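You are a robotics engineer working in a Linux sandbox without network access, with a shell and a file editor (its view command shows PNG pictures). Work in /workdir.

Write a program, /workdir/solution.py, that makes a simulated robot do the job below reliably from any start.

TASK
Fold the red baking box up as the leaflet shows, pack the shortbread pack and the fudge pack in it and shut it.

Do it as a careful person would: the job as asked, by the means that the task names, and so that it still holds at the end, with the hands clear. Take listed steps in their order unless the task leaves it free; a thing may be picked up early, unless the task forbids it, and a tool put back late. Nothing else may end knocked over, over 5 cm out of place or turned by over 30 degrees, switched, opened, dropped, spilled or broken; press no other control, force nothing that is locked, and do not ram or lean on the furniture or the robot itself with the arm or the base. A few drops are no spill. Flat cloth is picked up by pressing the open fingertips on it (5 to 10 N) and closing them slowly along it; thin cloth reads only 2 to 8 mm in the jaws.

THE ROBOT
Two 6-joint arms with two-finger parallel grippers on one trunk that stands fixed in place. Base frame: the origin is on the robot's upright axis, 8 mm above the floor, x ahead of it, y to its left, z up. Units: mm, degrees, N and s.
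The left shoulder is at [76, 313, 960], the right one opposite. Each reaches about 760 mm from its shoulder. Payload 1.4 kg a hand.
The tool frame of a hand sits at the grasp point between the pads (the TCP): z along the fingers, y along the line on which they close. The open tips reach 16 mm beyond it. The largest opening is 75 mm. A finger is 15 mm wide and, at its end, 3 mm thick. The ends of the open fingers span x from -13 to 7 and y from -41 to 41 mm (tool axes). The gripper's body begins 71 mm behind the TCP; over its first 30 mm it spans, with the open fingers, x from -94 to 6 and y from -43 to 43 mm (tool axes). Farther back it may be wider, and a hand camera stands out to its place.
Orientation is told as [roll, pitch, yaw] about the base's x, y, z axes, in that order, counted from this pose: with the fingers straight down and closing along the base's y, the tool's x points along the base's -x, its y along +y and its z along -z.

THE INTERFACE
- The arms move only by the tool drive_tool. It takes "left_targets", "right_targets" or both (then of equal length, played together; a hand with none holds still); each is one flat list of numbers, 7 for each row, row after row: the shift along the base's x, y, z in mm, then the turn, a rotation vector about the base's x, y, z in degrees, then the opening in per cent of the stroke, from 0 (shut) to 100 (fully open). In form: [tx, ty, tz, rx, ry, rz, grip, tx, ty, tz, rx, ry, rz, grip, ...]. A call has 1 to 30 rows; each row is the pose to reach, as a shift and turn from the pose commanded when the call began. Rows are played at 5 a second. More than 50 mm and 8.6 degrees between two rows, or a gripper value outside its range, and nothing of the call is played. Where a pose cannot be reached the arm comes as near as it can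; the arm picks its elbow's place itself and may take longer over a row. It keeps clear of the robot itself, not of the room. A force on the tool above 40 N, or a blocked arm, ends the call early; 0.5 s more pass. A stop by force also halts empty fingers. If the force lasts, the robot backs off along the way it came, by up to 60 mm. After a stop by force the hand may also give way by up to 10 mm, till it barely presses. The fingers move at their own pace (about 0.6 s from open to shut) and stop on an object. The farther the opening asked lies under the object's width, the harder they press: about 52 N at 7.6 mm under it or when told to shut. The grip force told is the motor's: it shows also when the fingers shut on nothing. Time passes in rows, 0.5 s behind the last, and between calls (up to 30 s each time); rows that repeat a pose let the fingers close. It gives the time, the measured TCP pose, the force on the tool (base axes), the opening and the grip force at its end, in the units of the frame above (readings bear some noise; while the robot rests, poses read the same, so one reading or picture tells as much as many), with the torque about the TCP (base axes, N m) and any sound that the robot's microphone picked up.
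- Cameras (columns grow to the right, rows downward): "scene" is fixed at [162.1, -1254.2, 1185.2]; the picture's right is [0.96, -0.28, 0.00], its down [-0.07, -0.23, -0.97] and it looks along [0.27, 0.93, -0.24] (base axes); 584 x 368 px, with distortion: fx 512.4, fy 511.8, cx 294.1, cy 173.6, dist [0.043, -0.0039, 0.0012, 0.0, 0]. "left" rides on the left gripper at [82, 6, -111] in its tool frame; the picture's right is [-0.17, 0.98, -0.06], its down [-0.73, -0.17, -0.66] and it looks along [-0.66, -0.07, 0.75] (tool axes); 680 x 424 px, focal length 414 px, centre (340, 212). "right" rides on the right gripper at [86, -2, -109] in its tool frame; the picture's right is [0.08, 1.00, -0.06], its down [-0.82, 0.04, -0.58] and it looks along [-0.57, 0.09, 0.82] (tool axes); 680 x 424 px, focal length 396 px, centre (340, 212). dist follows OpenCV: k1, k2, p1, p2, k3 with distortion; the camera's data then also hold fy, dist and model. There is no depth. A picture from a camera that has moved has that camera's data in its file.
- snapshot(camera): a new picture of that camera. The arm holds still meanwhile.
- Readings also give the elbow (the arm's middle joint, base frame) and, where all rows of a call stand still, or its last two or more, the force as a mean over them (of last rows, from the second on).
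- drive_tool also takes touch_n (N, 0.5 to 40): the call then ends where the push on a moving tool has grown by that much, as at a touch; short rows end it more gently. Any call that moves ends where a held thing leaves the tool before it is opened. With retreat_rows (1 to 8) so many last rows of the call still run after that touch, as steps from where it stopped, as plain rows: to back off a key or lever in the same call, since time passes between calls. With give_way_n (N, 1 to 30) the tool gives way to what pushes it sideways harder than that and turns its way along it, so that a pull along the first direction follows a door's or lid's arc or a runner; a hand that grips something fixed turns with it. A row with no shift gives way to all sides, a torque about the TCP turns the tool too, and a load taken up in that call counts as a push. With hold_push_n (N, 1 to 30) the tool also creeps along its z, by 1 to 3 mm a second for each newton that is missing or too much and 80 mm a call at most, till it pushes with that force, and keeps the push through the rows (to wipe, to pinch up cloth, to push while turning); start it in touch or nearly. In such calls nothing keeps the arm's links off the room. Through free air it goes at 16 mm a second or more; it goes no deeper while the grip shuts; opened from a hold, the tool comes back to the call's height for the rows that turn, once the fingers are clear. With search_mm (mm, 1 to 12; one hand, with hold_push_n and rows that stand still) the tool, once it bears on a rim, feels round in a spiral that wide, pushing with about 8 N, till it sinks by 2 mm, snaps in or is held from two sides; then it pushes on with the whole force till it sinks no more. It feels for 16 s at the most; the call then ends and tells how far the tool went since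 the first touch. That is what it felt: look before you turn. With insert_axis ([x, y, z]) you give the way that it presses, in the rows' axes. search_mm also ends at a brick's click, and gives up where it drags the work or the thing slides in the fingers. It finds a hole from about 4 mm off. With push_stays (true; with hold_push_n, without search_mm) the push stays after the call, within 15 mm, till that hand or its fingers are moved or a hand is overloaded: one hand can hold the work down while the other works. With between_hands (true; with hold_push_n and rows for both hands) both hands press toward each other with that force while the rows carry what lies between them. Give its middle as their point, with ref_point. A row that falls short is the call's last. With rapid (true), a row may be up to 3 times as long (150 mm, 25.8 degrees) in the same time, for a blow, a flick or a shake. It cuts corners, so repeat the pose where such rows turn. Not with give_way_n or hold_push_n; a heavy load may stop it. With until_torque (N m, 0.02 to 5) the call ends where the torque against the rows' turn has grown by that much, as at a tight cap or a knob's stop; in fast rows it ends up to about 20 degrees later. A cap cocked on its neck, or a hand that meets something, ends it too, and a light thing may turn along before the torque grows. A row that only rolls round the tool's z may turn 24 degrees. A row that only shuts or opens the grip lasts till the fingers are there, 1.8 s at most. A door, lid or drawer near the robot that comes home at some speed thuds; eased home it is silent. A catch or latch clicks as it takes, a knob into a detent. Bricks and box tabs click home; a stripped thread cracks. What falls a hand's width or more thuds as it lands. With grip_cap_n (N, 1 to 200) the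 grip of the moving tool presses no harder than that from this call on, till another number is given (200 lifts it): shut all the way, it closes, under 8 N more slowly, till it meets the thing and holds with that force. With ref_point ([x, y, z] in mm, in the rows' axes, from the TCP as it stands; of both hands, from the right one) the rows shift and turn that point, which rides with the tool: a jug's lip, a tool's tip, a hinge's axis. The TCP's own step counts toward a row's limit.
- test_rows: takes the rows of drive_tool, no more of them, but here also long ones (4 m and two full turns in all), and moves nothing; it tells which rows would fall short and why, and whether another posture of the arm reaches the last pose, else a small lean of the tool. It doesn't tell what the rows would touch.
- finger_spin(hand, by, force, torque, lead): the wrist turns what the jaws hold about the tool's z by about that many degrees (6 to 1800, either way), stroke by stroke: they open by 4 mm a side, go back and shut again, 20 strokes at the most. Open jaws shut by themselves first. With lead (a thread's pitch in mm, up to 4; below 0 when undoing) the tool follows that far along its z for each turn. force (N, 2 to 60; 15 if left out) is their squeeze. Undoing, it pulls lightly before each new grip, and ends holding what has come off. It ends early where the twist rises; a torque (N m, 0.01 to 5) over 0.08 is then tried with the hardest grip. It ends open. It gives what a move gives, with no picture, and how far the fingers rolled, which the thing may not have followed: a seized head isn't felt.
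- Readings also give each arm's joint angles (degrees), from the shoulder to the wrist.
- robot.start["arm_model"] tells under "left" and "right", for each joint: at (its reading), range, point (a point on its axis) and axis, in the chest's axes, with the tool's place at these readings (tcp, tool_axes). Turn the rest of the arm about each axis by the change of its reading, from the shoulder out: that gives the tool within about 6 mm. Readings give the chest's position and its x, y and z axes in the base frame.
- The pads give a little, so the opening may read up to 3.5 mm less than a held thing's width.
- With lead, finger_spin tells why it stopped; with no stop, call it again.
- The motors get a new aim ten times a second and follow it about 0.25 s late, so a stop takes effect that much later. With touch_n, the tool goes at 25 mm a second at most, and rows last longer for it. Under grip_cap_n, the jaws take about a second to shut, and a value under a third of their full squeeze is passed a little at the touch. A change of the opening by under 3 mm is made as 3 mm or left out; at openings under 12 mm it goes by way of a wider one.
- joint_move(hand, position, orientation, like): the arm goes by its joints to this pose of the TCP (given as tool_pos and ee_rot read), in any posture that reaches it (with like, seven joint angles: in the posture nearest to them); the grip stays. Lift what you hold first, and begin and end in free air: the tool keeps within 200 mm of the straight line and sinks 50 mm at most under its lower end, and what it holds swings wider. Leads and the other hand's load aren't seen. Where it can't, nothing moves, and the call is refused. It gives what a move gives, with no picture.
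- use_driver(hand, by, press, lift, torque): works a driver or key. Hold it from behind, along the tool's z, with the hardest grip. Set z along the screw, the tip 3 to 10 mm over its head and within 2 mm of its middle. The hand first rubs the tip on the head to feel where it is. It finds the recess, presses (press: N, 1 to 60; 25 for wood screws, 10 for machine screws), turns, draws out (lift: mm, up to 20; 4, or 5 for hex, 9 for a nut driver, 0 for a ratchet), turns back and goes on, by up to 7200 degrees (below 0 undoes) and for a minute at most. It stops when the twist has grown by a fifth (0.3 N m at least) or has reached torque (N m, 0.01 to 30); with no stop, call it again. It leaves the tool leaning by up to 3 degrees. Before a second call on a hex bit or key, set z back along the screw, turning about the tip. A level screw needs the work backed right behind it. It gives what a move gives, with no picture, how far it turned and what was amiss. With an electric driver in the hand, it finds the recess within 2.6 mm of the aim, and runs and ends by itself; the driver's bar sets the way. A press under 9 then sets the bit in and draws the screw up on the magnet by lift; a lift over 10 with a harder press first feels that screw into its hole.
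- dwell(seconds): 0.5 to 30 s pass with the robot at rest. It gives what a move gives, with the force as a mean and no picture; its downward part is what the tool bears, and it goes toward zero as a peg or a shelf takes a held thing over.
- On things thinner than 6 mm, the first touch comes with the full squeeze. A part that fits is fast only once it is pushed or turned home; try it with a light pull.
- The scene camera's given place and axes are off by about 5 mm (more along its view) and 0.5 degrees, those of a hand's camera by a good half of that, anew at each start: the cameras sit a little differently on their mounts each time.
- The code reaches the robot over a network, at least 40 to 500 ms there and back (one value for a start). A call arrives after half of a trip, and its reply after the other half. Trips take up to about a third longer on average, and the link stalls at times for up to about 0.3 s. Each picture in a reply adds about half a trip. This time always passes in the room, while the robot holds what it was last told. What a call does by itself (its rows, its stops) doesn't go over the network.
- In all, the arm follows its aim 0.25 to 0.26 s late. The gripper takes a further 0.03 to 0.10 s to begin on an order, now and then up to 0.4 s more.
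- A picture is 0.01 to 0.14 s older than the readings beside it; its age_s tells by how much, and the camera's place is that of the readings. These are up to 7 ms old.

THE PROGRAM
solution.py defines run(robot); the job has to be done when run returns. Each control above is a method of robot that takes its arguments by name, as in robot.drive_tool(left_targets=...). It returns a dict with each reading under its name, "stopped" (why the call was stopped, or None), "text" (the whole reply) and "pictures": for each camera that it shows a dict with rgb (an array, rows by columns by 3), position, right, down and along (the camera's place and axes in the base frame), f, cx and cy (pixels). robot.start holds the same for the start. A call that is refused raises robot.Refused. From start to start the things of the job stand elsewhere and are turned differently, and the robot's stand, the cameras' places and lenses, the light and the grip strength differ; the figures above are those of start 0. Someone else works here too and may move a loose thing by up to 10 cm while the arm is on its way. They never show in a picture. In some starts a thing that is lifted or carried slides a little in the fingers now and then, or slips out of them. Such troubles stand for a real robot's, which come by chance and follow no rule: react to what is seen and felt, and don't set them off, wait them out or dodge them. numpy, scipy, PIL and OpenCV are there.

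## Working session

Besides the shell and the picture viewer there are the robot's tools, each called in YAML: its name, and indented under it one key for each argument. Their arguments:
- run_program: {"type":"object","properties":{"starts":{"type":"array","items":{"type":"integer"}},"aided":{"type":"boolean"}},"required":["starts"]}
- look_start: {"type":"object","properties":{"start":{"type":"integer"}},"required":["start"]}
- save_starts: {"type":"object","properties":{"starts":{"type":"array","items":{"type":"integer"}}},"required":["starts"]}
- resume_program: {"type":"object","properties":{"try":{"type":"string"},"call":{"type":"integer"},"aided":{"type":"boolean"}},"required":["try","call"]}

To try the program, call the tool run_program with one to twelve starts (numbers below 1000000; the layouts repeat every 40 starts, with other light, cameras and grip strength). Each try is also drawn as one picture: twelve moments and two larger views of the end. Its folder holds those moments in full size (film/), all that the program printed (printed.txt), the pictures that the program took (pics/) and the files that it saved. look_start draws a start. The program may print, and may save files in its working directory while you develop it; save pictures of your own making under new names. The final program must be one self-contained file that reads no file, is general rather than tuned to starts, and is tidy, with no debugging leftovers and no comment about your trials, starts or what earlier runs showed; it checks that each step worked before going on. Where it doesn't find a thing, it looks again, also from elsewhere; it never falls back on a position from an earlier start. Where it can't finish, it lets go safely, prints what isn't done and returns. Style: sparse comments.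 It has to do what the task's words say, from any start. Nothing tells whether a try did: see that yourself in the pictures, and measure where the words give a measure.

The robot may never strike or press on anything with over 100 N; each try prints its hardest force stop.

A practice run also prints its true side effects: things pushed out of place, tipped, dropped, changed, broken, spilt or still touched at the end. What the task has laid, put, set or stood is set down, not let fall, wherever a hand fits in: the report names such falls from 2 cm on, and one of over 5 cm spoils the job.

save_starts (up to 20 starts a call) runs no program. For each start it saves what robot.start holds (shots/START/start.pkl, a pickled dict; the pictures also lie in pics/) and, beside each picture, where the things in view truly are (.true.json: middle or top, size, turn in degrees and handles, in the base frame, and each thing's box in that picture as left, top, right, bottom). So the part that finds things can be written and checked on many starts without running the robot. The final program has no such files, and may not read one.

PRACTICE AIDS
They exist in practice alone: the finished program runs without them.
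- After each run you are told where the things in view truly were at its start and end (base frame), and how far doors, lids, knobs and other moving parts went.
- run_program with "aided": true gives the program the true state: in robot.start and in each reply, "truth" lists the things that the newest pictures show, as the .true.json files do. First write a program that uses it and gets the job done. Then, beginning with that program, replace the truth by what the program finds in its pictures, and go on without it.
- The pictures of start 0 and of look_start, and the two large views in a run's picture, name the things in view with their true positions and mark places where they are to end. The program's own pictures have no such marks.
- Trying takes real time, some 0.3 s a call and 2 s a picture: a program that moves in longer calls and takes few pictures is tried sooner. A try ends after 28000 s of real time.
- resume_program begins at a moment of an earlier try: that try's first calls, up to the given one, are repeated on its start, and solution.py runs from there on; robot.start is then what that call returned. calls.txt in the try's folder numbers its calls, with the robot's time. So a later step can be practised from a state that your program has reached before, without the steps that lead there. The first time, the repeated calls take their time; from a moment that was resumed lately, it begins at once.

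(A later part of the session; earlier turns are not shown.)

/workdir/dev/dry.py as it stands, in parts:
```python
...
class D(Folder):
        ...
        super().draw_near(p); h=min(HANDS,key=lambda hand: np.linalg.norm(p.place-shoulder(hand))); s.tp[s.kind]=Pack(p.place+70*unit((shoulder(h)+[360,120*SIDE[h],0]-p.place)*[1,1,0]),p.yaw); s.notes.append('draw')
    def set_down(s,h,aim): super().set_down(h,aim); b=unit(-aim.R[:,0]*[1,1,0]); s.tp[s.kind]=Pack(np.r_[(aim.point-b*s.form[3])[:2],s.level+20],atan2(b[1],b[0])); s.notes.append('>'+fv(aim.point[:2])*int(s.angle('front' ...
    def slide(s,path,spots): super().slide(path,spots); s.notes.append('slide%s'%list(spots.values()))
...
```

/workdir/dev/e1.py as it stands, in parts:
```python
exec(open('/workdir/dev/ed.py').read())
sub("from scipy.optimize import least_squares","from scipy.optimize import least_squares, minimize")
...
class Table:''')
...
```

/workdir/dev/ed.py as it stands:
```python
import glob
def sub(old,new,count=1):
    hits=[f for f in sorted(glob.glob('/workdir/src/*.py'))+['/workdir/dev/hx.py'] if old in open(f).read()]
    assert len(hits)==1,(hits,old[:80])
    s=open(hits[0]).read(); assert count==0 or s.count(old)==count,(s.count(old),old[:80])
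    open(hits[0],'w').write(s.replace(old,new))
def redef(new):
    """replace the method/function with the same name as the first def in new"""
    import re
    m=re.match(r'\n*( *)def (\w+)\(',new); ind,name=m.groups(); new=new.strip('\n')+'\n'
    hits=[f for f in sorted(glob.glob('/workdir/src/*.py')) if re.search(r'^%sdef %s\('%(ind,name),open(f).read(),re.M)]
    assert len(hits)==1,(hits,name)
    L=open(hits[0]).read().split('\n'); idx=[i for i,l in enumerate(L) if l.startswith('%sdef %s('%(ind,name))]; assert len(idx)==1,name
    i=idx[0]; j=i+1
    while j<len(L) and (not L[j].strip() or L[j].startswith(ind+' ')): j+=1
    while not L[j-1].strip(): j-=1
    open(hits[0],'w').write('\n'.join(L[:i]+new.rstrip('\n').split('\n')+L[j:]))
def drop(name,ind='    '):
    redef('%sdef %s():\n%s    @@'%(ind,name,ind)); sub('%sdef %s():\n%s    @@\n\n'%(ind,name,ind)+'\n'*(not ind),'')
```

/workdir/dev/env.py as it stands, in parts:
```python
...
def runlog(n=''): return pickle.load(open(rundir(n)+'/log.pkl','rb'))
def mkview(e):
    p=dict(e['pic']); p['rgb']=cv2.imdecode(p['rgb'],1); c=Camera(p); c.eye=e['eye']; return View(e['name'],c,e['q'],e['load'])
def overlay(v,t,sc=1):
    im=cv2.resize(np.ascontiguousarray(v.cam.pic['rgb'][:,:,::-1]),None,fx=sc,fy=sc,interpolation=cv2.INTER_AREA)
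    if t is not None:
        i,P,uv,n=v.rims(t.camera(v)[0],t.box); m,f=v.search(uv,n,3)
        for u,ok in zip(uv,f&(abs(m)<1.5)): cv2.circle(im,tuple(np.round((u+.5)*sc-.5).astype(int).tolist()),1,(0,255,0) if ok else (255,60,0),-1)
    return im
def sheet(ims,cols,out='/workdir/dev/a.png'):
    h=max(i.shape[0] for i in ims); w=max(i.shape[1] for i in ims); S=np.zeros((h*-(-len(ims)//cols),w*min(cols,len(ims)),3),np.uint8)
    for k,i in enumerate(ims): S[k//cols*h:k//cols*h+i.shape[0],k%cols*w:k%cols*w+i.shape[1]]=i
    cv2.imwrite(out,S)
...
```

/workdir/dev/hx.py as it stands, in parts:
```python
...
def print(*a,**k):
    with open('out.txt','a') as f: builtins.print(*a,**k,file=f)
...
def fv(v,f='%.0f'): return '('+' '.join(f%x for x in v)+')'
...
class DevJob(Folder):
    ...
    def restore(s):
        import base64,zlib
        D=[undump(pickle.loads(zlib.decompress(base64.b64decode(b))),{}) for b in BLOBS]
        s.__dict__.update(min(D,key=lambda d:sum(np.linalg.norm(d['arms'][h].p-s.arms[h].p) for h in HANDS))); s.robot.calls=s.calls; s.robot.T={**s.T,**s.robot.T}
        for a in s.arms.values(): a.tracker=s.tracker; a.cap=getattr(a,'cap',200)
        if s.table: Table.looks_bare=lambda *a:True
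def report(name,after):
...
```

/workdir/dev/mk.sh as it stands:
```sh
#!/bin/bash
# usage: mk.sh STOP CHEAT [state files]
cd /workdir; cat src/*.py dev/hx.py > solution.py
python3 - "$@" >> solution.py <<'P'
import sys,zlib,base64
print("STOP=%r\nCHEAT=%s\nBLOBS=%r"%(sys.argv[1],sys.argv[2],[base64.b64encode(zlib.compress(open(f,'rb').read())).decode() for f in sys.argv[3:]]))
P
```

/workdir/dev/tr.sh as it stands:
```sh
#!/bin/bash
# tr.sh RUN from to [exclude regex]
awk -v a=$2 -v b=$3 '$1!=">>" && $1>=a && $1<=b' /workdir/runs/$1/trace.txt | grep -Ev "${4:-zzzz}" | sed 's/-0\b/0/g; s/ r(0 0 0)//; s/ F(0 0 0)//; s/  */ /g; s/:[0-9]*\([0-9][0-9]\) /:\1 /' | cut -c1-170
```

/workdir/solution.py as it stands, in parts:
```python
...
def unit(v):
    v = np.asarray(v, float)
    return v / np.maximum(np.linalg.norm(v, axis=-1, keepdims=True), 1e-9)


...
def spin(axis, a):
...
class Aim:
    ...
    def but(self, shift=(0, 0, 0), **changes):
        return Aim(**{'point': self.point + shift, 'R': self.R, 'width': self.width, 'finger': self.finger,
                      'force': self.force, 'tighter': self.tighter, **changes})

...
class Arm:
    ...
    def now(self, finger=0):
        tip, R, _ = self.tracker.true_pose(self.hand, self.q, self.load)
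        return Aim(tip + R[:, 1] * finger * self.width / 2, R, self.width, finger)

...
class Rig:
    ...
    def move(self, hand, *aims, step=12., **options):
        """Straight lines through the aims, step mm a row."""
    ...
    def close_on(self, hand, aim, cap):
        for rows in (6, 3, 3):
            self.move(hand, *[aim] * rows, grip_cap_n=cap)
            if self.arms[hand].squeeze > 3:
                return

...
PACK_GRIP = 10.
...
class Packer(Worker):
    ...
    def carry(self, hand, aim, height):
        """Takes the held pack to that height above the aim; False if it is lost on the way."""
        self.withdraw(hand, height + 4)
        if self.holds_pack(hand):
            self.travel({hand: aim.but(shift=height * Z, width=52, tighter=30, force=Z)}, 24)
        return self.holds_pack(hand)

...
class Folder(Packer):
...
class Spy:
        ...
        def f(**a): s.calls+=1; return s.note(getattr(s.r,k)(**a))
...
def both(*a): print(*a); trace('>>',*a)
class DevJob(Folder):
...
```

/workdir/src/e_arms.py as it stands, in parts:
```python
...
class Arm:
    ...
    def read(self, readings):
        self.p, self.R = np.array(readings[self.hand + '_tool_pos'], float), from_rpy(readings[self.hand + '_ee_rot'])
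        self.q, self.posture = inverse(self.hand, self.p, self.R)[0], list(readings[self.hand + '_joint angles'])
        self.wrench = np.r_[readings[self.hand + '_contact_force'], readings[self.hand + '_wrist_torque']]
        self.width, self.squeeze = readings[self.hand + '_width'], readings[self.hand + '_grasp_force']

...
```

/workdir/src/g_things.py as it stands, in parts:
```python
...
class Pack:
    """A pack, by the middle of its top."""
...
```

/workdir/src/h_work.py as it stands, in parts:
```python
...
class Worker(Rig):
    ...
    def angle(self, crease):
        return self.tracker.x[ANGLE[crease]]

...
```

```bash
cd /workdir && export OMP_NUM_THREADS=1 && python3 - <<'E'
s=open('dev/dry.py').read()
s=s.replace("""s.notes.append('>'+fv(aim.point[:2])*int(s.angle('front')<45))""","""s.notes.append('>'+fv(aim.point[:2])*int(s.angle('front')<45)); return True""")
open('dev/dry.py','w').write(s)
E
cat src/e_arms.py; time python3 dev/dry.py arr "range(0,40,2)" | cut -c1-200
```

```text
# ---------------------------------------------------------------- moving the arms

STIFFNESS = np.radians([75., 80, 80, 10, 10, 10])
FRICTION = np.array([.25, .75, .55, .45, .35, .4])
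STROKE = 75.
UNCAPPED = 200


class Unfinished(Exception):
    pass


class Blocked(Unfinished):
    pass


class Aim:
    """A true hand pose, given by a fingertip (finger +1 or -1) or the point between them, and the force it exerts there."""

    def __init__(self, point, R, width, finger=0, force=(0, 0, 0), tighter=0.):
        self.point, self.R, self.width, self.finger, self.tighter = np.array(point, float), R, width, finger, tighter
        self.force = np.array(force, float)
        self.tip = self.point - R[:, 1] * finger * width / 2

    def but(self, shift=(0, 0, 0), **changes):
        return Aim(**{'point': self.point + shift, 'R': self.R, 'width': self.width, 'finger': self.finger,
                      'force': self.force, 'tighter': self.tighter, **changes})

    def toward(self, other, f):
        def mix(a, b):
            return a + (b - a) * f
        return Aim(mix(self.point, other.point), rot(f * rotvec(other.R @ self.R.T)) @ self.R,
                   mix(self.width, other.width), mix(self.finger, other.finger), mix(self.force, other.force), mix(self.tighter, other.tighter))


class Arm:
    def __init__(self, hand, tracker, readings):
        self.hand, self.tracker = hand, tracker
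        self.read(readings)
        self.order, self.grip = self.q.copy(), self.width
        self.lead, self.extra = np.zeros(6), np.zeros(6)
        self.aim, self.halted, self.cap = None, False, UNCAPPED

    def halt(self):
        """Takes the joint order from the motors' torques, after a call that was cut short."""
        p, _, axes, points = forward(self.hand, self.q)
        self.order = self.q - (np.cross(axes, p - points) @ self.wrench[:3] / 1000 + axes @ self.wrench[3:]) / STIFFNESS
        self.lead, self.extra, self.aim, self.halted = np.zeros(6), np.zeros(6), None, True

    def read(self, readings):
        self.p, self.R = np.array(readings[self.hand + '_tool_pos'], float), from_rpy(readings[self.hand + '_ee_rot'])
        self.q, self.posture = inverse(self.hand, self.p, self.R)[0], list(readings[self.hand + '_joint angles'])
        self.wrench = np.r_[readings[self.hand + '_contact_force'], readings[self.hand + '_wrist_torque']]
        self.width, self.squeeze = readings[self.hand + '_width'], readings[self.hand + '_grasp_force']

    @property
    def load(self):
        """The torques that the surroundings put on the joints, told by how far these give."""
        return STIFFNESS * (self.q + self.lead - self.order)

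    def now(self, finger=0):
        tip, R, _ = self.tracker.true_pose(self.hand, self.q, self.load)
        return Aim(tip + R[:, 1] * finger * self.width / 2, R, self.width, finger)

    def levers(self, q, aim):
        p, R, axes, points = forward(self.hand, q)
        return np.cross(axes, p + R @ TIP + aim.point - aim.tip - points) / 1000

    def force(self, finger=0):
        """The force that the fingertip exerts."""
        doubt = STIFFNESS * FRICTION
        return np.linalg.lstsq(self.levers(self.q, self.now(finger)) / doubt[:, None], -self.load / doubt, rcond=None)[0]

    def give(self, q, aim):
        bending = self.tracker.x[ERRORS[self.hand]][6:12]
        return self.levers(q, aim) @ aim.force * (1 / STIFFNESS + bending)

    def orders(self, aims):
        """Joint orders that make up for the joints' softness and friction along these aims."""
        q, rows = self.tracker.joints_for(self.hand, self.now().tip, self.now().R)[0], []
        for aim in aims:
            before, q = q, self.tracker.joints_for(self.hand, aim.tip, aim.R)[0]
            self.lead = np.clip(self.lead + 15 * (q - before), -FRICTION, FRICTION)
            rows.append((q + self.give(q, aim) + self.lead + self.extra, aim.width - aim.tighter))
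        self.aim = aims[-1]
        return rows


class Rig:
    """The robot, moved and seen in true coordinates."""

    def __init__(self, robot):
        self.robot, self.tracker = robot, Tracker()
        self.arms = {hand: Arm(hand, self.tracker, robot.start) for hand in HANDS}
        self.mount = dict.fromkeys(HANDS, np.zeros(3))
        self.clicks = 0

    def view(self, name, pic=None):
        cam = Camera(pic or self.robot.snapshot(camera=name)['pictures'][name])
        if name == 'scene':
            return View(name, cam)
        arm = self.arms[name]
        cam.eye = cam.eye + arm.R @ self.mount[name]
        self.tracker.moved(name, arm.q)
        return View(name, cam, arm.q, arm.load)

    def play(self, orders, **options):
        """Plays rows of (joint order, opening) for one hand or both; False if a squeezed thing slipped out."""
        rows = {hand: [(self.arms[hand].order, self.arms[hand].grip)] for hand in orders}
        for step in zip(*orders.values()):
            step = [(np.clip(q, LOW + .5, HIGH - .5), width) for q, width in step]
            poses = [(forward(hand, rows[hand][-1][0]), forward(hand, q)) for hand, (q, _) in zip(orders, step)]
            n = int(max(max(np.linalg.norm(b[0] - a[0]) / 46, np.linalg.norm(rotvec(b[1] @ a[1].T)) / 7.6) for a, b in poses)) + 1
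            for hand, (q, width) in zip(orders, step):
                before = rows[hand][-1][0]
                rows[hand] += [(before + (q - before) * (k + 1) / n, width) for k in range(n)]
        for hand in orders:
            self.arms[hand].cap = options.get('grip_cap_n', self.arms[hand].cap)
        done, count = 1, len(rows[hand])
        while done < count:
            begin = {hand: forward(hand, self.arms[hand].order) for hand in orders}
            targets, turned, first = {hand + '_targets': [] for hand in orders}, 0, done
            while done < min(count, first + 30) and turned < 80:
                for hand, (p0, R0, _, _) in begin.items():
                    arm = self.arms[hand]
                    arm.order, arm.grip = rows[hand][done]
                    p, R, _, _ = forward(hand, arm.order)
                    turn = rotvec(R @ R0.T)
                    turned = max(turned, np.linalg.norm(turn))
                    targets[hand + '_targets'] += map(float, (*(p - p0), *turn, np.clip(100 * arm.grip / STROKE, 0, 100)))
                done += 1
            reply = self.heard(self.robot.drive_tool(**targets, **options))
            if reply['stopped'] or any('out of reach' in key for key in reply):
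                waiting = {hand: arm.aim for hand, arm in self.arms.items() if hand not in orders and arm.aim}
                for hand in HANDS if reply['stopped'] else orders:
                    self.arms[hand].halt()
                if 'left the tool' not in str(reply['stopped']):
                    raise Blocked(reply['stopped'] or 'a pose is out of reach')
                for hand, aim in waiting.items():
                    self.move(hand, aim)
                return False
        return True

    def realign(self, hand):
        """After a halt the commanded pose is known only roughly; an absolute move in free air sets it anew."""
        arm = self.arms[hand]
        arm.order, arm.halted = np.clip(arm.q, LOW + 2, HIGH - 2), False
        p, R, _, _ = forward(hand, arm.order)
        try:
            self.heard(self.robot.joint_move(hand=hand, position=p.tolist(), orientation=to_rpy(R).tolist(), like=arm.posture))
        except self.robot.Refused:
            arm.halt()

    def heard(self, reply):
        for arm in self.arms.values():
            arm.read(reply)
        self.clicks += str(reply.get('heard')).count('click')
        return reply

    def move(self, hand, *aims, step=12., **options):
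        """Straight lines through the aims, step mm a row."""
        arm = self.arms[hand]
        path = [arm.aim or arm.now().but(width=arm.grip)]
        if options.get('grip_cap_n') == UNCAPPED:
            path = [path[0].but(width=arm.width, tighter=0)]
        for aim in aims:
            last = path[-1]
            n = int(max(np.linalg.norm(aim.tip - last.tip) / step, np.linalg.norm(rotvec(aim.R @ last.R.T)) / min(7.5, step),
                        np.linalg.norm(aim.force - last.force) / 6)) + 1
            path += [last.toward(aim, (k + 1) / n) for k in range(n)]
        return self.play({hand: arm.orders(path[1:])}, **options)

    def close_on(self, hand, aim, cap):
        for rows in (6, 3, 3):
            self.move(hand, *[aim] * rows, grip_cap_n=cap)
            if self.arms[hand].squeeze > 3:
                return

    def settle(self, hand, tolerance=1., tries=3, limit=4.):
        """Corrects the order till the hand is at its aim, with at most limit newtons more."""
        arm = self.arms[hand]
        for _ in range(tries):
            aim = arm.aim or arm.now()
            now = arm.now(aim.finger)
            if np.linalg.norm(now.point - aim.point) < tolerance:
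                return
            q, at = (self.tracker.joints_for(hand, pose.tip, pose.R)[0] for pose in (aim, now))
            lead = np.clip(arm.lead + 15 * (q - at), -FRICTION, FRICTION)
            bound = FRICTION + limit * np.linalg.norm(arm.levers(q, aim), axis=1) / STIFFNESS
            arm.extra = np.clip(arm.order + q - at + .7 * (lead - arm.lead) - (q + arm.give(q, aim) + lead), -bound, bound)
            self.play({hand: arm.orders([aim])})

    def feel(self, hand, finger, height):
        arm = self.arms[hand]
        self.tracker.moved(hand, arm.q)
        self.tracker.touch(hand, arm.q, arm.load, arm.now(finger).point, height)

    def travel(self, aims, step=32.):
        """Takes one hand or both straight through free air, turning the way that the joints allow."""
        starts = {hand: self.arms[hand].now() for hand in aims}
        joints = {hand: [self.tracker.joints_for(hand, pose.tip, pose.R)[0] for pose in (starts[hand], aim)] for hand, aim in aims.items()}
        n = 1 + int(max(max(np.linalg.norm(aims[hand].tip - starts[hand].tip), 4.5 * np.linalg.norm(b - a)) for hand, (a, b) in joints.items()) / step)
        orders = {}
        for hand, (a, b) in joints.items():
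            self.arms[hand].extra = np.zeros(6)
            start, aim = starts[hand], aims[hand]
            path = [aim.but(point=start.tip + f * (aim.tip - start.tip), finger=0, R=self.tracker.true_pose(hand, a + f * (b - a))[1])
                    for f in np.linspace(.6 / n, 1 - .3 / n, n)]
            orders[hand] = self.arms[hand].orders(path + [aim])
        return self.play(orders)
0 f(r,35,-15) >(605 -280) slide[(0,-60),(0,250)] s(l,0,0) >(580 200) f(r,20,0) > s(l,0,0) >
2 s(l,0,0) >(540 420) slide[(0,-60),(0,250)] f(r,0,0) > s(l,0,0) >
4 slide[(0,-60),(0,210)] s(l,0,0) >(580 200) f(r,28,0) > s(l,0,0) >
6 f(l,0,0) >(520 440) slide[(0,-60),(0,250)] s(r,0,0) > f(l,0,0) >
8 s(l,0,0) >(400 440) slide[(0,-60),(0,250)] s(l,0,0) > f(r,20,0) >
10 slide[(0,-60),(0,250)] f(r,28,0) > s(l,10,0) >
12 slide[(0,-60),(0,250)] s(r,0,0) > f(l,28,0) >
14 slide[(0,-60),(0,250)] draw fNone f(r,0,0) >(460 -400) f(r,0,0) > s(l,28,0) >
16 s(r,20,0) >(480 -400) f(l,0,0) >(540 400) slide[(0,-60),(55,250)] s(r,0,0) > f(l,10,0) >
18 s(r,0,0) >(500 -440) slide[(0,-60),(0,250)] f(l,0,0) >(420 400) f(l,0,0) > s(r,0,0) >
20 f(l,20,0) >(580 300) slide[(0,-60),(0,250)] s(r,0,0) >(420 -400) s(r,0,0) > f(l,0,0) >
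22 f(l,0,0) >(440 400) slide[(0,-60),(0,250)] f(l,0,0) > s(r,10,0) >
24 slide[(0,-60),(0,250)] draw sNone s(r,0,0) >(420 -400) s(r,0,0) > f(l,20,0) >
26 s(l,0,0) >(520 440) f(r,0,0) >(420 -400) slide[(0,-60),(55,210)] f(r,0,0) > s(l,0,0) >
28 s(l,0,0) >(580 240) slide[(0,-60),(0,250)] f(r,0,0) >(420 -400) f(r,0,0) > s(l,0,0) >
30 s(l,0,0) >(500 440) f(r,0,0) >(420 -440) slide[(0,-60),(0,250)] f(r,0,0) > s(l,0,0) >
32 slide[(0,-60),(0,250)] f(r,35,-15) >(605 -220) f(r,20,0) > s(l,0,0) >
34 s(l,0,0) >(540 440) slide[(0,-60),(0,250)] f(r,35,0) >(640 -200) f(r,28,0) > s(l,0,0) >
36 s(r,0,0) >(420 -400) f(l,0,0) >(380 500) slide[(0,-60),(0,250)] s(r,0,0) > f(l,0,0) >
38 f(l,0,0) >(420 400) slide[(0,-60),(0,250)] f(l,0,0) > s(r,0,0) >
home_in:172 j3 0:-3 4:-2 
home_in:172 order 0:-3 4:-3 
pick:210 j3 0:-3 4:-2 
pick:210 order 0:-3 4:-3 
rest:78 j3 0:-3 
rest:78 order 0:-3 4:-3 
rest:79 j4 0:1 4:-4 
attempt:335 j4 2:-4 20:-6 28:-3 34:-3 
attempt:335 order 2:-4 16:-3 20:-6 28:-4 34:-3 
slide:281 trunk 4:34 26:32 28:46 
slide:282 trunk 4:32 26:30 28:44 
slide:289 trunk 4:35 26:51 
set_down:237 j4 4:2 20:-3 
rest:78 j4 4:-3 
rest:79 order 4:-4 
carry:228 j3 16:-2 
carry:228 order 16:-3 
<genexpr>:233 j3 16:-2 
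<genexpr>:233 order 16:-3 
set_down:237 j3 16:-5 
set_down:237 order 16:-3 20:-4 
attempt:335 j3 16:-7 
attempt:336 j3 16:-2 
attempt:336 order 16:-3 20:-6 
attempt:336 j4 20:-6 28:3 34:1 
real	0m18.294s
user	0m34.272s
sys	0m0.319s
```

```bash
cd /workdir && python3 - <<'E'
exec(open('dev/ed.py').read())
sub("""        if s.table: Table.looks_bare=lambda *a:True""","""        s.packs={k:Pack(p.place,p.yaw) for k,p in s.packs.items()}
        if s.table: Table.looks_bare=lambda *a:True""")
E
dev/mk.sh none 0 runs/082_start87/state_pack_372.pkl; ls runs/082_start87/*.pkl
```

```text
runs/082_start87/log.pkl
runs/082_start87/state_arrange_14.pkl
runs/082_start87/state_fold_back_225.pkl
runs/082_start87/state_fold_ears_136.pkl
runs/082_start87/state_fold_front_192.pkl
runs/082_start87/state_fold_sides_60.pkl
runs/082_start87/state_fold_wings_263.pkl
runs/082_start87/state_pack_372.pkl
runs/082_start87/state_survey_0.pkl
runs/082_start87/wr.pkl
```

resume_program:
  try: "082_start87"
  call: 372
  aided: true

```text
start 87: the program ran to its end; ended at 924 s after 90 calls; force stops 0; side effects: none; picture: runs/085_start87/film.png
truly, at the start (base frame, mm): red baking box middle [456.0, -155.0, 735.0], turned 11.0 degrees; shortbread pack middle [413.0, -555.0, 743.0], turned -156.0 degrees; red baking box inside top [456.0, -154.0, 736.0], turned 11.0 degrees; fudge pack middle [485.0, 279.0, 743.0], turned 110.0 degrees; red baking box left front ear middle [369.0, -291.0, 735.0], turned to -0.0 degrees (shut 90.0, open 0.0); red baking box left side middle [347.0, -176.0, 735.0], turned to 0.0 degrees (shut 90.0, open 0.0); red baking box front wall middle [477.0, -269.0, 735.0], turned to -0.0 degrees (shut 90.0, open 0.0); red baking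 box wall top middle [482.0, -296.0, 735.0], turned to -0.0 degrees (shut 90.0, open 0.0); red baking box left back ear middle [326.0, -63.0, 735.0], turned to 0.0 degrees (shut 90.0, open 0.0); red baking box lid flap middle [394.0, 171.0, 735.0], turned to 0.0 degrees (shut 90.0, open 0.0); red baking box inner wall middle [487.0, -322.0, 735.0], turned to 0.0 degrees (shut 90.0, open 0.0); red baking box back wall middle [434.0, -42.0, 735.0], turned to -0.0 degrees (shut 90.0, open 0.0); red baking box right front ear middle [586.0, -250.0, 735.0], turned to -0.0 degrees (shut 90.0, open 0.0); red baking box right side middle [565.0, -135.0, 735.0], turned to 0.0 degrees (shut 90.0, open 0.0); red baking box left lid wing middle [314.0, 51.0, 735.0], turned to 0.0 degrees (shut 90.0, open 0.0); red baking box lid middle [414.0, 67.0, 735.0], turned to 0.0 degrees (shut 90.0, open 0.0)
truly, at the end (base frame, mm): red baking box middle [385.0, -25.0, 735.0], turned 1.0 degrees; shortbread pack middle [386.0, -54.0, 746.0], turned -179.0 degrees; red baking box inside top [385.0, -23.0, 736.0], turned 1.0 degrees; fudge pack middle [381.0, 16.0, 746.0], turned -180.0 degrees; red baking box wall top middle [386.0, -113.0, 783.0], turned to 90.7 degrees (shut 90.0, open 0.0); red baking box front wall middle [386.0, -117.0, 759.0], turned to 89.4 degrees (shut 90.0, open 0.0); red baking box left front ear middle [328.0, -114.0, 759.0], turned to 89.6 degrees (shut 90.0, open 0.0); red baking box inner wall middle [386.0, -110.0, 759.0], turned to 88.5 degrees (shut 90.0, open 0.0); red baking box lid flap middle [386.0, -105.0, 762.0], turned to 86.8 degrees (shut 90.0, open 0.0); red baking box right front ear middle [443.0, -112.0, 759.0], turned to 89.6 degrees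 (shut 90.0, open 0.0); leaflet middle [723.0, -315.0, 866.0], turned -97.0 degrees; red baking box back wall middle [383.0, 68.0, 759.0], turned to 87.5 degrees (shut 90.0, open 0.0); red baking box left back ear middle [324.0, 63.0, 759.0], turned to 89.7 degrees (shut 90.0, open 0.0); red baking box right back ear middle [443.0, 64.0, 759.0], turned to 90.3 degrees (shut 90.0, open 0.0); christmas card middle [699.0, -608.0, 793.0], turned -121.0 degrees; red baking box lid middle [385.0, -18.0, 782.0], turned to 92.9 degrees (shut 90.0, open 0.0)
truly, parts that move: red baking box left front ear turns from 90 (shut) to 0 (open) degrees: -0 at the start, -0 to 89.6 on the way, 89.6 at the end; red baking box left side turns from 90 (shut) to 0 (open) degrees: 0 at the start, 0 to 89.2 on the way, 89.2 at the end; red baking box front wall turns from 90 (shut) to 0 (open) degrees: -0 at the start, -0 to 89.4 on the way, 89.4 at the end; red baking box wall top turns from 90 (shut) to 0 (open) degrees: -0 at the start, -0 to 90.7 on the way, 90.7 at the end; red baking box left back ear turns from 90 (shut) to 0 (open) degrees: 0 at the start, 0 to 90.5 on the way, 89.7 at the end; red baking box lid flap turns from 90 (shut) to 0 (open) degrees: 0 at the start, 0 to 109.6 on the way, 86.8 at the end; red baking box inner wall turns from 90 (shut) to 0 (open) degrees: 0 at the start, 0 to 88.5 on the way, 88.5 at the end; red baking box back wall turns from 90 (shut) to 0 (open) degrees: -0 at the start, -0 to 90.6 on the way, 87.5 at the end
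```

```bash
cd /workdir && cat runs/085_start87/out.txt; cat runs/085_start87/printed.txt | tail -5; dev/tr.sh 085_start87 385 440 | head -70
```

```text
378 look#0 r home_in:1251 LOST (-3 2 -1 0)
376 pick shortbread ('r', 1, 0, 0)
376 pack_in (1 -29 11 0)
393 pick fudge ('l', 1, 0, 0)
393 pack_in (-3 41 11 179)
422 lift_lid back=0 lid=-1 flap=61
434 swing_lid back=90 lid=59 flap=61
440 tuck back=88 lid=93 flap=87
END t=924 calls=462 pics=11
385 look#1 r lay:36 (-2 2 -1 0)
386 travel:62 r (0 -29 59) e(0 0 -2) F(0 0 2) |3 w52/8 
387 set_down:11 r (-1 -28 32) e(-1 1 -3) r(0 1 0) |4 w52/9 
388 set_down:11 r (0 -29 12) e(0 0 -3) |2 w52/8 
389 set_down:11 r (-1 -30 1) e(-1 -1 -1) F(0 0 1) |8 w52/8 
390 set_down:14 r (-1 -29 2) e(0 0 0) |2 w61/0 
391 withdraw:99 r (-1 -32 76) e(0 -2 -2) |5 w61/0 
392 travel:62 r (-44 -29 114) e(1 0 -1) F(0 0 -1) |6 w74/0 
393 look#2 r pack_in:59 (-4 2 -1 0)
393 spot#2 shortbread pack_in:59 (6 -1 0) (385 -54 746)
394 travel:62 r (-44 -392 198) e(0 1 0) F(0 0 -1) |6 w74/0 
396 travel:62 l (194 270 82) e(0 -1 3) F(0 0 -1) |10 w75/0 
397 look#3 l home_in:51 (-3 1 -1 0)
397 spot#3 fudge home_in:52 (4 -4 0) (576 284 743)
398 travel:62 l (198 302 60) e(0 0 2) F(-1 0 1) |2 w75/0 
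399 pick:89 l (197 301 27) e(-1 -1 -2) F(-1 0 2) |4 w75/0 
400 settle:43 l (198 302 29) e(0 0 1) |9 w75/0 
401 pick:91 l (199 300 5) e(1 -3 2) F(0 0 1) |6 w75/0 
402 close_on:27 l (198 302 1) e(-1 0 -1) F(-1 1 2) |6 w51/11 
403 withdraw:99 l (194 302 59) e(-4 0 -10) r(0 1 0) F(0 0 4) |3 w51/11 
405 travel:62 l (0 40 72) e(0 1 1) F(0 0 1) |4 w51/11 
406 look#4 l lay:36 (-4 3 -1 0)
407 travel:62 l (3 38 62) e(3 -1 1) |2 w51/11 
408 settle:43 l (-1 40 59) e(-1 1 -2) F(0 0 1) |1 w51/11 
409 settle:43 l (0 38 60) e(0 -1 -1) F(0 0 1) |6 w51/11 
410 set_down:11 l (-5 40 29) e(-5 1 -6) r(1 0 0) F(0 0 3) |1 w51/11 
411 set_down:11 l (-6 40 19) e(-6 1 4) r(1 1 0) F(0 -1 -2) |6 w51/11 
412 set_down:11 l (-6 40 19) e(-6 1 17) r(1 1 0) F(1 -1 -6) |9 w51/11 
413 set_down:14 l (-11 41 12) e(-5 0 -7) r(1 1 0) F(0 0 2) |4 w62/0 
414 withdraw:99 l (-7 41 75) e(-1 0 -3) F(0 0 1) |3 w62/0 
415 travel:62 l (-46 40 113) e(-1 1 -2) r(0 1 0) |5 w75/0 
416 look#5 l pack_in:59 (-5 3 -1 0)
416 spot#5 fudge pack_in:59 (5 -3 1) (381 16 746)
417 travel:62 l (-34 448 198) e(0 0 -1) |5 w75/0 
418 travel:62 r (1 -88 95) e(1 0 -1) |1 w74/0 
419 look#6 r hold:72 (-3 1 -1 0)
420 hold:73 r (-1 -88 59) e(-1 0 -2) |3 w0/41 
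421 hold:75 r (-2 -88 50) e(-2 0 -1) F(0 0 -7) |10 w0/41 
422 hold:75 r (-2 -88 51) e(-2 0 0) F(0 0 -10) |9 w0/41 
423 travel:62 l (-2 362 96) e(-2 1 -2) r(0 1 0) F(0 0 1) |2 w75/0 
424 look#7 l lift_lid:16 (-3 2 -1 0) flap=60/61
425 lift_lid:18 l (-4 338 47) e(-4 -1 -1) r(0 1 0) |2 w36/0 
426 lift_lid:19 l (-1 323 20) e(-1 -1 -1) r(0 1 0) |4 w36/0 
427 close_on:27 l (-4 321 28) e(-4 -1 0) r(0 1 0) F(1 0 -1) |2 w12/0 
428 close_on:27 l (-4 323 27) e(-4 0 -1) r(0 1 0) |3 w2/18 flap=64
429 lift_lid:22 l (-3 265 158) e(-3 4 -1) r(1 0 0) F(0 -1 1) |5 w2/18 lid=3
430 lift_lid:23 l (-3 171 222) e(-3 4 1) r(1 1 0) F(1 -1 0) |9 w2/18 flap=62 lid=7
431 lift_lid:24 l (-4 306 97) e(-4 3 -3) r(1 1 0) F(0 -1 1) |4 w2/18 flap=65 lid=1
432 lift_lid:25 l (1 311 150) e(1 1 0) |3 w50/0 flap=61 lid=-1
433 travel:62 l (0 372 140) e(0 0 0) |5 w75/0 back=7
434 look#8 l swing:16 (-3 4 -1 0) back=7/7
435 swing_lid:65 l (-1 360 8) e(-1 0 0) r(0 1 0) F(1 0 0) |5 w0/41 dB(-3 4 -1 0)
436 swing_lid:66 l (-2 263 96) e(-2 1 -2) r(-1 1 0) F(0 -1 -1) |3 w0/40 lid=2 back=31
437 swing_lid:67 l (-1 94 195) e(-1 -1 0) r(-1 0 0) F(0 -1 -1) |5 w0/41 lid=8 back=84
438 swing_lid:68 l (-1 -10 153) e(-1 0 -1) r(-1 0 0) F(0 -1 -2) |5 w0/41 lid=44 back=91
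439 swing_lid:69 l (-1 -34 122) e(-1 1 -1) F(0 -1 -1) |7 w0/41 lid=59
440 swing:20 r (-1 -137 71) e(-1 1 0) F(0 0 1) |2 w0/41 
```

```bash
cd /workdir && cat > dev/x_drop.py <<'E'

HOME={}
def pick_(s,kind,f=DevJob.pick):
    s.kind=kind; r=f(s,kind)
    if r and kind not in HOME: HOME[kind]=s.arms[r[0]].now().point
    return r
def carry_(s,hand,aim,height):
    if height==66 and DROPS[s.kind]:
        d,side=DROPS[s.kind].pop(0); u=unit((HOME[s.kind]-aim.point)*[1,1,0]); s.robot.bangs=0
        if Folder.carry(s,hand,aim.but(shift=d*u,R=spin(2,side)@aim.R),66):
            s.move(hand,*[s.arms[hand].aim.but(width=60,tighter=0)]*3); s.close_on(hand,s.arms[hand].aim.but(shift=25*Z-20*u,width=52,tighter=30),PACK_GRIP); both(s.robot.calls,'DROP',s.kind,d,side)
        return False
    return Folder.carry(s,hand,aim,height)
DevJob.pick=pick_; DevJob.carry=carry_
E
dev/mk.sh none 0 runs/082_start88/state_pack_378.pkl; cat dev/x_drop.py >> solution.py; echo "DROPS={'shortbread':[(94,0),(0,0)],'fudge':[(162,20),(37,5),(63,8)]}" >> solution.py
```

```text
(no output)
```

resume_program:
  try: "082_start88"
  call: 378
  aided: true

```text
start 88: the program ran to its end; ended at 918 s after 160 calls; force stops 0; side effects: baking shortbread was dropped, not set down; shortbread pack was let fall 5 cm into its place; fudge pack was let fall 3 cm into its place; picture: runs/086_start88/film.png
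truly, at the start (base frame, mm): red baking box middle [533.0, 206.0, 749.0], turned 156.0 degrees; shortbread pack middle [423.0, 441.0, 758.0], turned -175.0 degrees; red baking box inside top [532.0, 204.0, 751.0], turned 156.0 degrees; fudge pack middle [613.0, -307.0, 758.0], turned -61.0 degrees; red baking box right lid wing middle [346.0, 38.0, 749.0], turned to 0.0 degrees (shut 90.0, open 0.0); red baking box right back ear middle [385.0, 146.0, 749.0], turned to 0.0 degrees (shut 90.0, open 0.0); red baking box right side middle [432.0, 251.0, 749.0], turned to 0.0 degrees (shut 90.0, open 0.0); red baking box lid flap middle [396.0, -97.0, 749.0], turned to 0.0 degrees (shut 90.0, open 0.0); red baking box lid middle [439.0, 0.0, 749.0], turned to 0.0 degrees (shut 90.0, open 0.0); red baking box right front ear middle [481.0, 358.0, 749.0], turned to -0.0 degrees (shut 90.0, open 0.0); red baking box back wall middle [485.0, 100.0, 749.0], turned to -0.0 degrees (shut 90.0, open 0.0); red baking box left lid wing middle [530.0, -45.0, 749.0], turned to 0.0 degrees (shut 90.0, open 0.0); red baking box front wall middle [581.0, 311.0, 749.0], turned to -0.0 degrees (shut 90.0, open 0.0); red baking box wall top middle [592.0, 336.0, 749.0], turned to -0.0 degrees (shut 90.0, open 0.0); red baking box inner wall middle [603.0, 360.0, 749.0], turned to 0.0 degrees (shut 90.0, open 0.0); red baking box left back ear middle [586.0, 55.0, 749.0], turned to 0.0 degrees (shut 90.0, open 0.0)
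truly, at the end (base frame, mm): red baking box middle [386.0, 8.0, 749.0], turned 177.0 degrees; shortbread pack middle [393.0, 38.0, 761.0], turned 177.0 degrees; red baking box inside top [386.0, 6.0, 751.0], turned 177.0 degrees; fudge pack middle [491.0, -136.0, 776.0], turned -9.0 degrees; red baking box lid flap middle [372.0, -314.0, 766.0], turned to 60.0 degrees (shut 90.0, open 0.0); red baking box right lid wing middle [295.0, -218.0, 768.0], turned to 92.7 degrees (shut 90.0, open 0.0); red baking box lid middle [376.0, -218.0, 749.0], turned to -0.0 degrees (shut 90.0, open 0.0); red baking box left lid wing middle [457.0, -225.0, 768.0], turned to 92.5 degrees (shut 90.0, open 0.0); red baking box wall top middle [390.0, 97.0, 797.0], turned to 89.6 degrees (shut 90.0, open 0.0); red baking box right front ear middle [333.0, 99.0, 774.0], turned to 89.6 degrees (shut 90.0, open 0.0); red baking box front wall middle [390.0, 100.0, 774.0], turned to 89.4 degrees (shut 90.0, open 0.0); red baking box inner wall middle [390.0, 93.0, 774.0], turned to 89.6 degrees (shut 90.0, open 0.0); red baking box back wall middle [381.0, -108.0, 749.0], turned to 0.0 degrees (shut 90.0, open 0.0); red baking box right back ear middle [323.0, -77.0, 774.0], turned to 90.5 degrees (shut 90.0, open 0.0); red baking box left front ear middle [448.0, 94.0, 774.0], turned to 89.6 degrees (shut 90.0, open 0.0); red baking box left back ear middle [442.0, -84.0, 774.0], turned to 88.1 degrees (shut 90.0, open 0.0)
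truly, parts that move: red baking box right lid wing turns from 90 (shut) to 0 (open) degrees: 0 at the start, 0 to 92.8 on the way, 92.7 at the end; red baking box right back ear turns from 90 (shut) to 0 (open) degrees: 0 at the start, 0 to 90.8 on the way, 90.5 at the end; red baking box right side turns from 90 (shut) to 0 (open) degrees: 0 at the start, 0 to 89.3 on the way, 89.3 at the end; red baking box lid flap turns from 90 (shut) to 0 (open) degrees: 0 at the start, 0 to 60.2 on the way, 60 at the end; red baking box lid turns from 90 (shut) to 0 (open) degrees: 0 at the start, -1.7 to 0 on the way, -0 at the end; red baking box right front ear turns from 90 (shut) to 0 (open) degrees: -0 at the start, -0 to 90.9 on the way, 89.6 at the end; red baking box back wall turns from 90 (shut) to 0 (open) degrees: -0 at the start, -0 to 1.7 on the way, 0 at the end; red baking box left lid wing turns from 90 (shut) to 0 (open) degrees: 0 at the start, 0 to 92.8 on the way, 92.5 at the end
```

```bash
cd /workdir && cat $(ls -d runs/* | tail -1)/out.txt
```

```text
384 look#0 l home_in:1251 LOST (2 1 -0 -0)
382 pick shortbread ('l', 1, 0, 0)
394 DROP shortbread 94 0
394 examine shortbread (3 -126 9 0) (2 -117 9 180 -1 -2)
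394 pick shortbread None
410 examine shortbread (5 -138 9 0) (7 -138 10 0 -2 -3)
410 pick shortbread ('l', 1, -1, 0)
429 DROP shortbread 0 0
430 examine shortbread (-2 -31 12 1) (0 -32 10 0 -4 3)
429 pick shortbread ('r', 1, -3, 0)
! 442 stopped in  (right hand): held thing left tool; commanded pose is now 
444 examine shortbread (1 -29 12 0) (3 -30 11 0 -4 4)
444 pick shortbread ('r', 1, -3, 0)
382 pack_in (-5 -30 12 179)
468 pick fudge ('r', -1, 20, 0)
483 DROP fudge 162 20
483 examine fudge (-110 145 25 2) (-109 145 21 2 2 -35)
483 pick fudge None
499 examine fudge (-112 138 27 174) False
497 pick fudge None
512 spot#24 fudge locate:1187 NONE (491 -136 776)
517 spot#27 fudge locate:1187 NONE (491 -136 776)
521 spot#30 fudge locate:1187 NONE (491 -136 776)
525 spot#33 fudge locate:1187 NONE (491 -136 776)
529 spot#36 fudge locate:1187 NONE (491 -136 776)
534 spot#39 fudge locate:1187 NONE (491 -136 776)
538 spot#42 fudge locate:1187 NONE (491 -136 776)
FAILED 538 pack the fudge pack is not to be seen
```

```bash
cd /workdir && dev/tr.sh 086_start88 400 412; echo; dev/tr.sh 086_start88 436 444; echo;  dev/tr.sh 086_start88 483 506; grep -n "pry" solution.py | cut -c1-80
```

```text
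400 look#2 l examine:63 (2 6 0 0)
401 travel:62 l (45 -117 146) e(1 0 -2) F(0 0 2) |3 w75/0 
402 look#3 l examine:63 (2 7 0 0)
403 travel:62 l (3 -118 80) e(1 -1 -1) r(-1 0 0) F(0 0 1) |1 w63/0 dB(2 7 0 0)
404 pick:89 l (3 -115 40) e(1 1 3) |3 w63/0 
405 settle:43 l (3 -117 39) e(1 0 2) r(1 0 0) F(0 1 -3) |5 w63/0 
406 pick:91 l (4 -111 38) e(2 6 26) r(3 -1 0) F(-1 2 -12) |17 w63/0 RFE=91 LFE=91 dB(2 10 0 0)
407 close_on:27 l (4 -92 44) e(2 25 33) r(8 -1 1) F(-1 0 -14) |16 w23/3 RFE=90 LFE=90
408 close_on:27 l (4 -92 44) e(2 25 33) r(8 -1 1) F(-1 0 -14) |15 w23/2 
409 close_on:27 l (4 -92 44) e(2 25 33) r(8 -1 1) F(-1 0 -14) |15 w23/3 
410 pick:95 l (3 -93 42) e(-1 -1 -2) |2 w64/0 dB(0 19 0 0)
411 withdraw:99 l (5 -93 78) e(1 -1 0) |4 w64/0 

436 travel:62 r (34 24 146) e(-1 -1 -3) F(0 0 1) |5 w75/0 dB(5 1 0 0)
437 look#9 r examine:63 (6 1 0 0)
438 travel:62 r (-2 -34 74) e(-3 -2 1) F(0 0 -1) |3 w64/0 
439 pick:89 r (1 -33 30) e(0 -2 1) |3 w64/0 
440 pick:91 r (0 -33 5) e(-1 -1 2) F(0 0 -1) |5 w64/0 
441 close_on:27 r (0 -31 5) e(-1 1 2) F(0 0 -1) |1 w52/12 
443 play:92 l (58 -408 198) e(-3 0 0) r(0 1 0) |3 w75/0 
443 withdraw:99 r (0 -33 68) F(0 1 -1) |2 w23/0 

483 close_on:27 r (-96 147 99) e(-2 2 1) F(0 0 1) |3 w24/0 
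484 travel:62 r (-64 114 148) e(1 0 -1) |7 w74/0 
485 look#16 r examine:63 (2 1 0 0)
487 travel:62 r (-99 194 146) e(0 0 -3) F(0 0 1) |2 w74/0 dB(2 1 0 0)
488 look#17 r examine:63 (3 1 0 0)
489 travel:62 r (-56 167 146) e(-1 1 -2) F(0 0 1) |9 w74/0 dB(3 1 0 0)
490 look#18 r examine:63 (4 0 0 0)
491 travel:62 r (-126 143 89) e(-2 -2 3) r(-1 0 0) |2 w66/0 
492 pick:89 r (-123 145 41) e(1 0 0) |2 w66/0 
493 pick:91 r (-125 141 22) e(-1 -4 6) r(0 1 0) F(-1 1 -1) |5 w65/0 
494 close_on:27 r (-123 143 11) e(1 -2 -5) F(1 0 0) |6 w24/1 
495 close_on:27 r (-124 143 17) e(0 -2 1) F(-1 0 0) |3 w24/0 
496 close_on:27 r (-123 144 12) e(0 -1 -4) F(1 0 1) |6 w24/1 
497 pick:95 r (-124 154 24) e(0 11 12) r(3 0 0) F(0 -1 -3) |5 w63/0 
498 withdraw:99 r (-123 149 97) e(0 5 -2) r(1 0 0) F(0 -1 0) |3 w64/0 dB(5 2 0 -1)
499 travel:62 r (26 431 198) e(0 0 -1) F(0 0 1) |3 w74/0 
502 travel:62 l (-8 -11 148) e(1 -1 0) |11 w75/0 
503 look#19 l examine:63 (3 0 0 0)
505 travel:62 l (45 49 145) e(-1 -1 -3) F(0 0 1) |7 w75/0 dB(3 0 0 0)
506 look#20 l examine:63 (4 -1 0 0)
1231:    def pry(self, pack, obstacles):
1284:                self.pry(pack, obstacles)
1950:report('pick',lambda s,r,k:'%s %s'%(k,r and (r[0][0],*map(int,r[1:])))); re
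```

```bash
cd /workdir && export OMP_NUM_THREADS=1 && python3 - <<'E'
exec(open('dev/env.py').read())
L=runlog('086')
sheet([overlay(mkview(L[i]),None,.7) for i in (16,17,18,19,20,21)],3)
for i in (18,21): print(L[i]['truth']['fudge pack'])
E
sed -n '/def walls/,/^$/p' src/b_box.py; cat src/f_room.py
```

```text
{'name': 'fudge pack', 'centre': [491.0, -139.0, 774.0], 'size': [135.0, 52.0, 20.0], 'yaw': 0.0, 'tilt': 36, 'foot_top_z': [748.0, 799.0]}
{'name': 'fudge pack', 'centre': [491.0, -136.0, 776.0], 'size': [135.0, 52.0, 20.0], 'yaw': -9.0, 'tilt': 90, 'foot_top_z': [748.0, 804.0]}
    def walls(self):
        """Points on the panels that stand up."""
        points = np.vstack([self.edges(self.origin)[0] - depth * Z for depth in (0, 12, 24)])
        return points[points[:, 2] > self.origin[2] + 10]



# ---------------------------------------------------------------- room for the hands

# Balls that fill a hand: place in tool axes from the fingertips, radius, and the finger that they ride on.
BALLS = np.array([(x, y, -91, 16, 0) for x in (-80, -56, -32, -8) for y in (-36, -12, 12, 36)]
                 + [(-44, 0, -121, 32, 0), (-44, 0, -156, 32, 0), (-44, 0, -191, 38, 0), (90, 0, -134, 18, 0), (40, 0, -131, 10, 0)]
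                 + [(x, s * y, z, r, s) for s in (1, -1) for x, y, z, r in (
                     (0, 1, -5, 5), (-5, 3, -18, 8), (-5, 4, -36, 10), (-22, 4, -36, 10), (-6, 8, -62, 13), (-35, 8, -58, 13), (-65, 10, -72, 13))])
RADII = np.r_[BALLS[:, 3], [38] * 4]


def hand_balls(hand, aim):
    q, _ = inverse(hand, aim.tip - aim.R @ TIP, aim.R)
    _, _, _, joints = forward(hand, q)
    forearm = np.linspace(joints[3], joints[2], 5)[:4]
    return np.vstack([(BALLS[:, :3] + np.outer(BALLS[:, 4], Y) * aim.width / 2) @ aim.R.T + aim.tip, forearm])


def gap_to_block(balls, middle, R, half):
    beyond = abs((balls - middle) @ R) - half
    return (np.linalg.norm(np.maximum(beyond, 0), axis=1) + np.minimum(beyond.max(1), 0) - RADII).min()


def gap_to_trunk(balls):
    return min(gap_to_block(balls, [0, 0, 880], np.eye(3), [145, 420, 40]), gap_to_block(balls, [0, 0, 700], np.eye(3), [70, 70, 900]))


def gap_to_points(balls, points):
    return (np.linalg.norm(balls[:, None] - points, axis=2) - RADII[:, None]).min(initial=np.inf)
```

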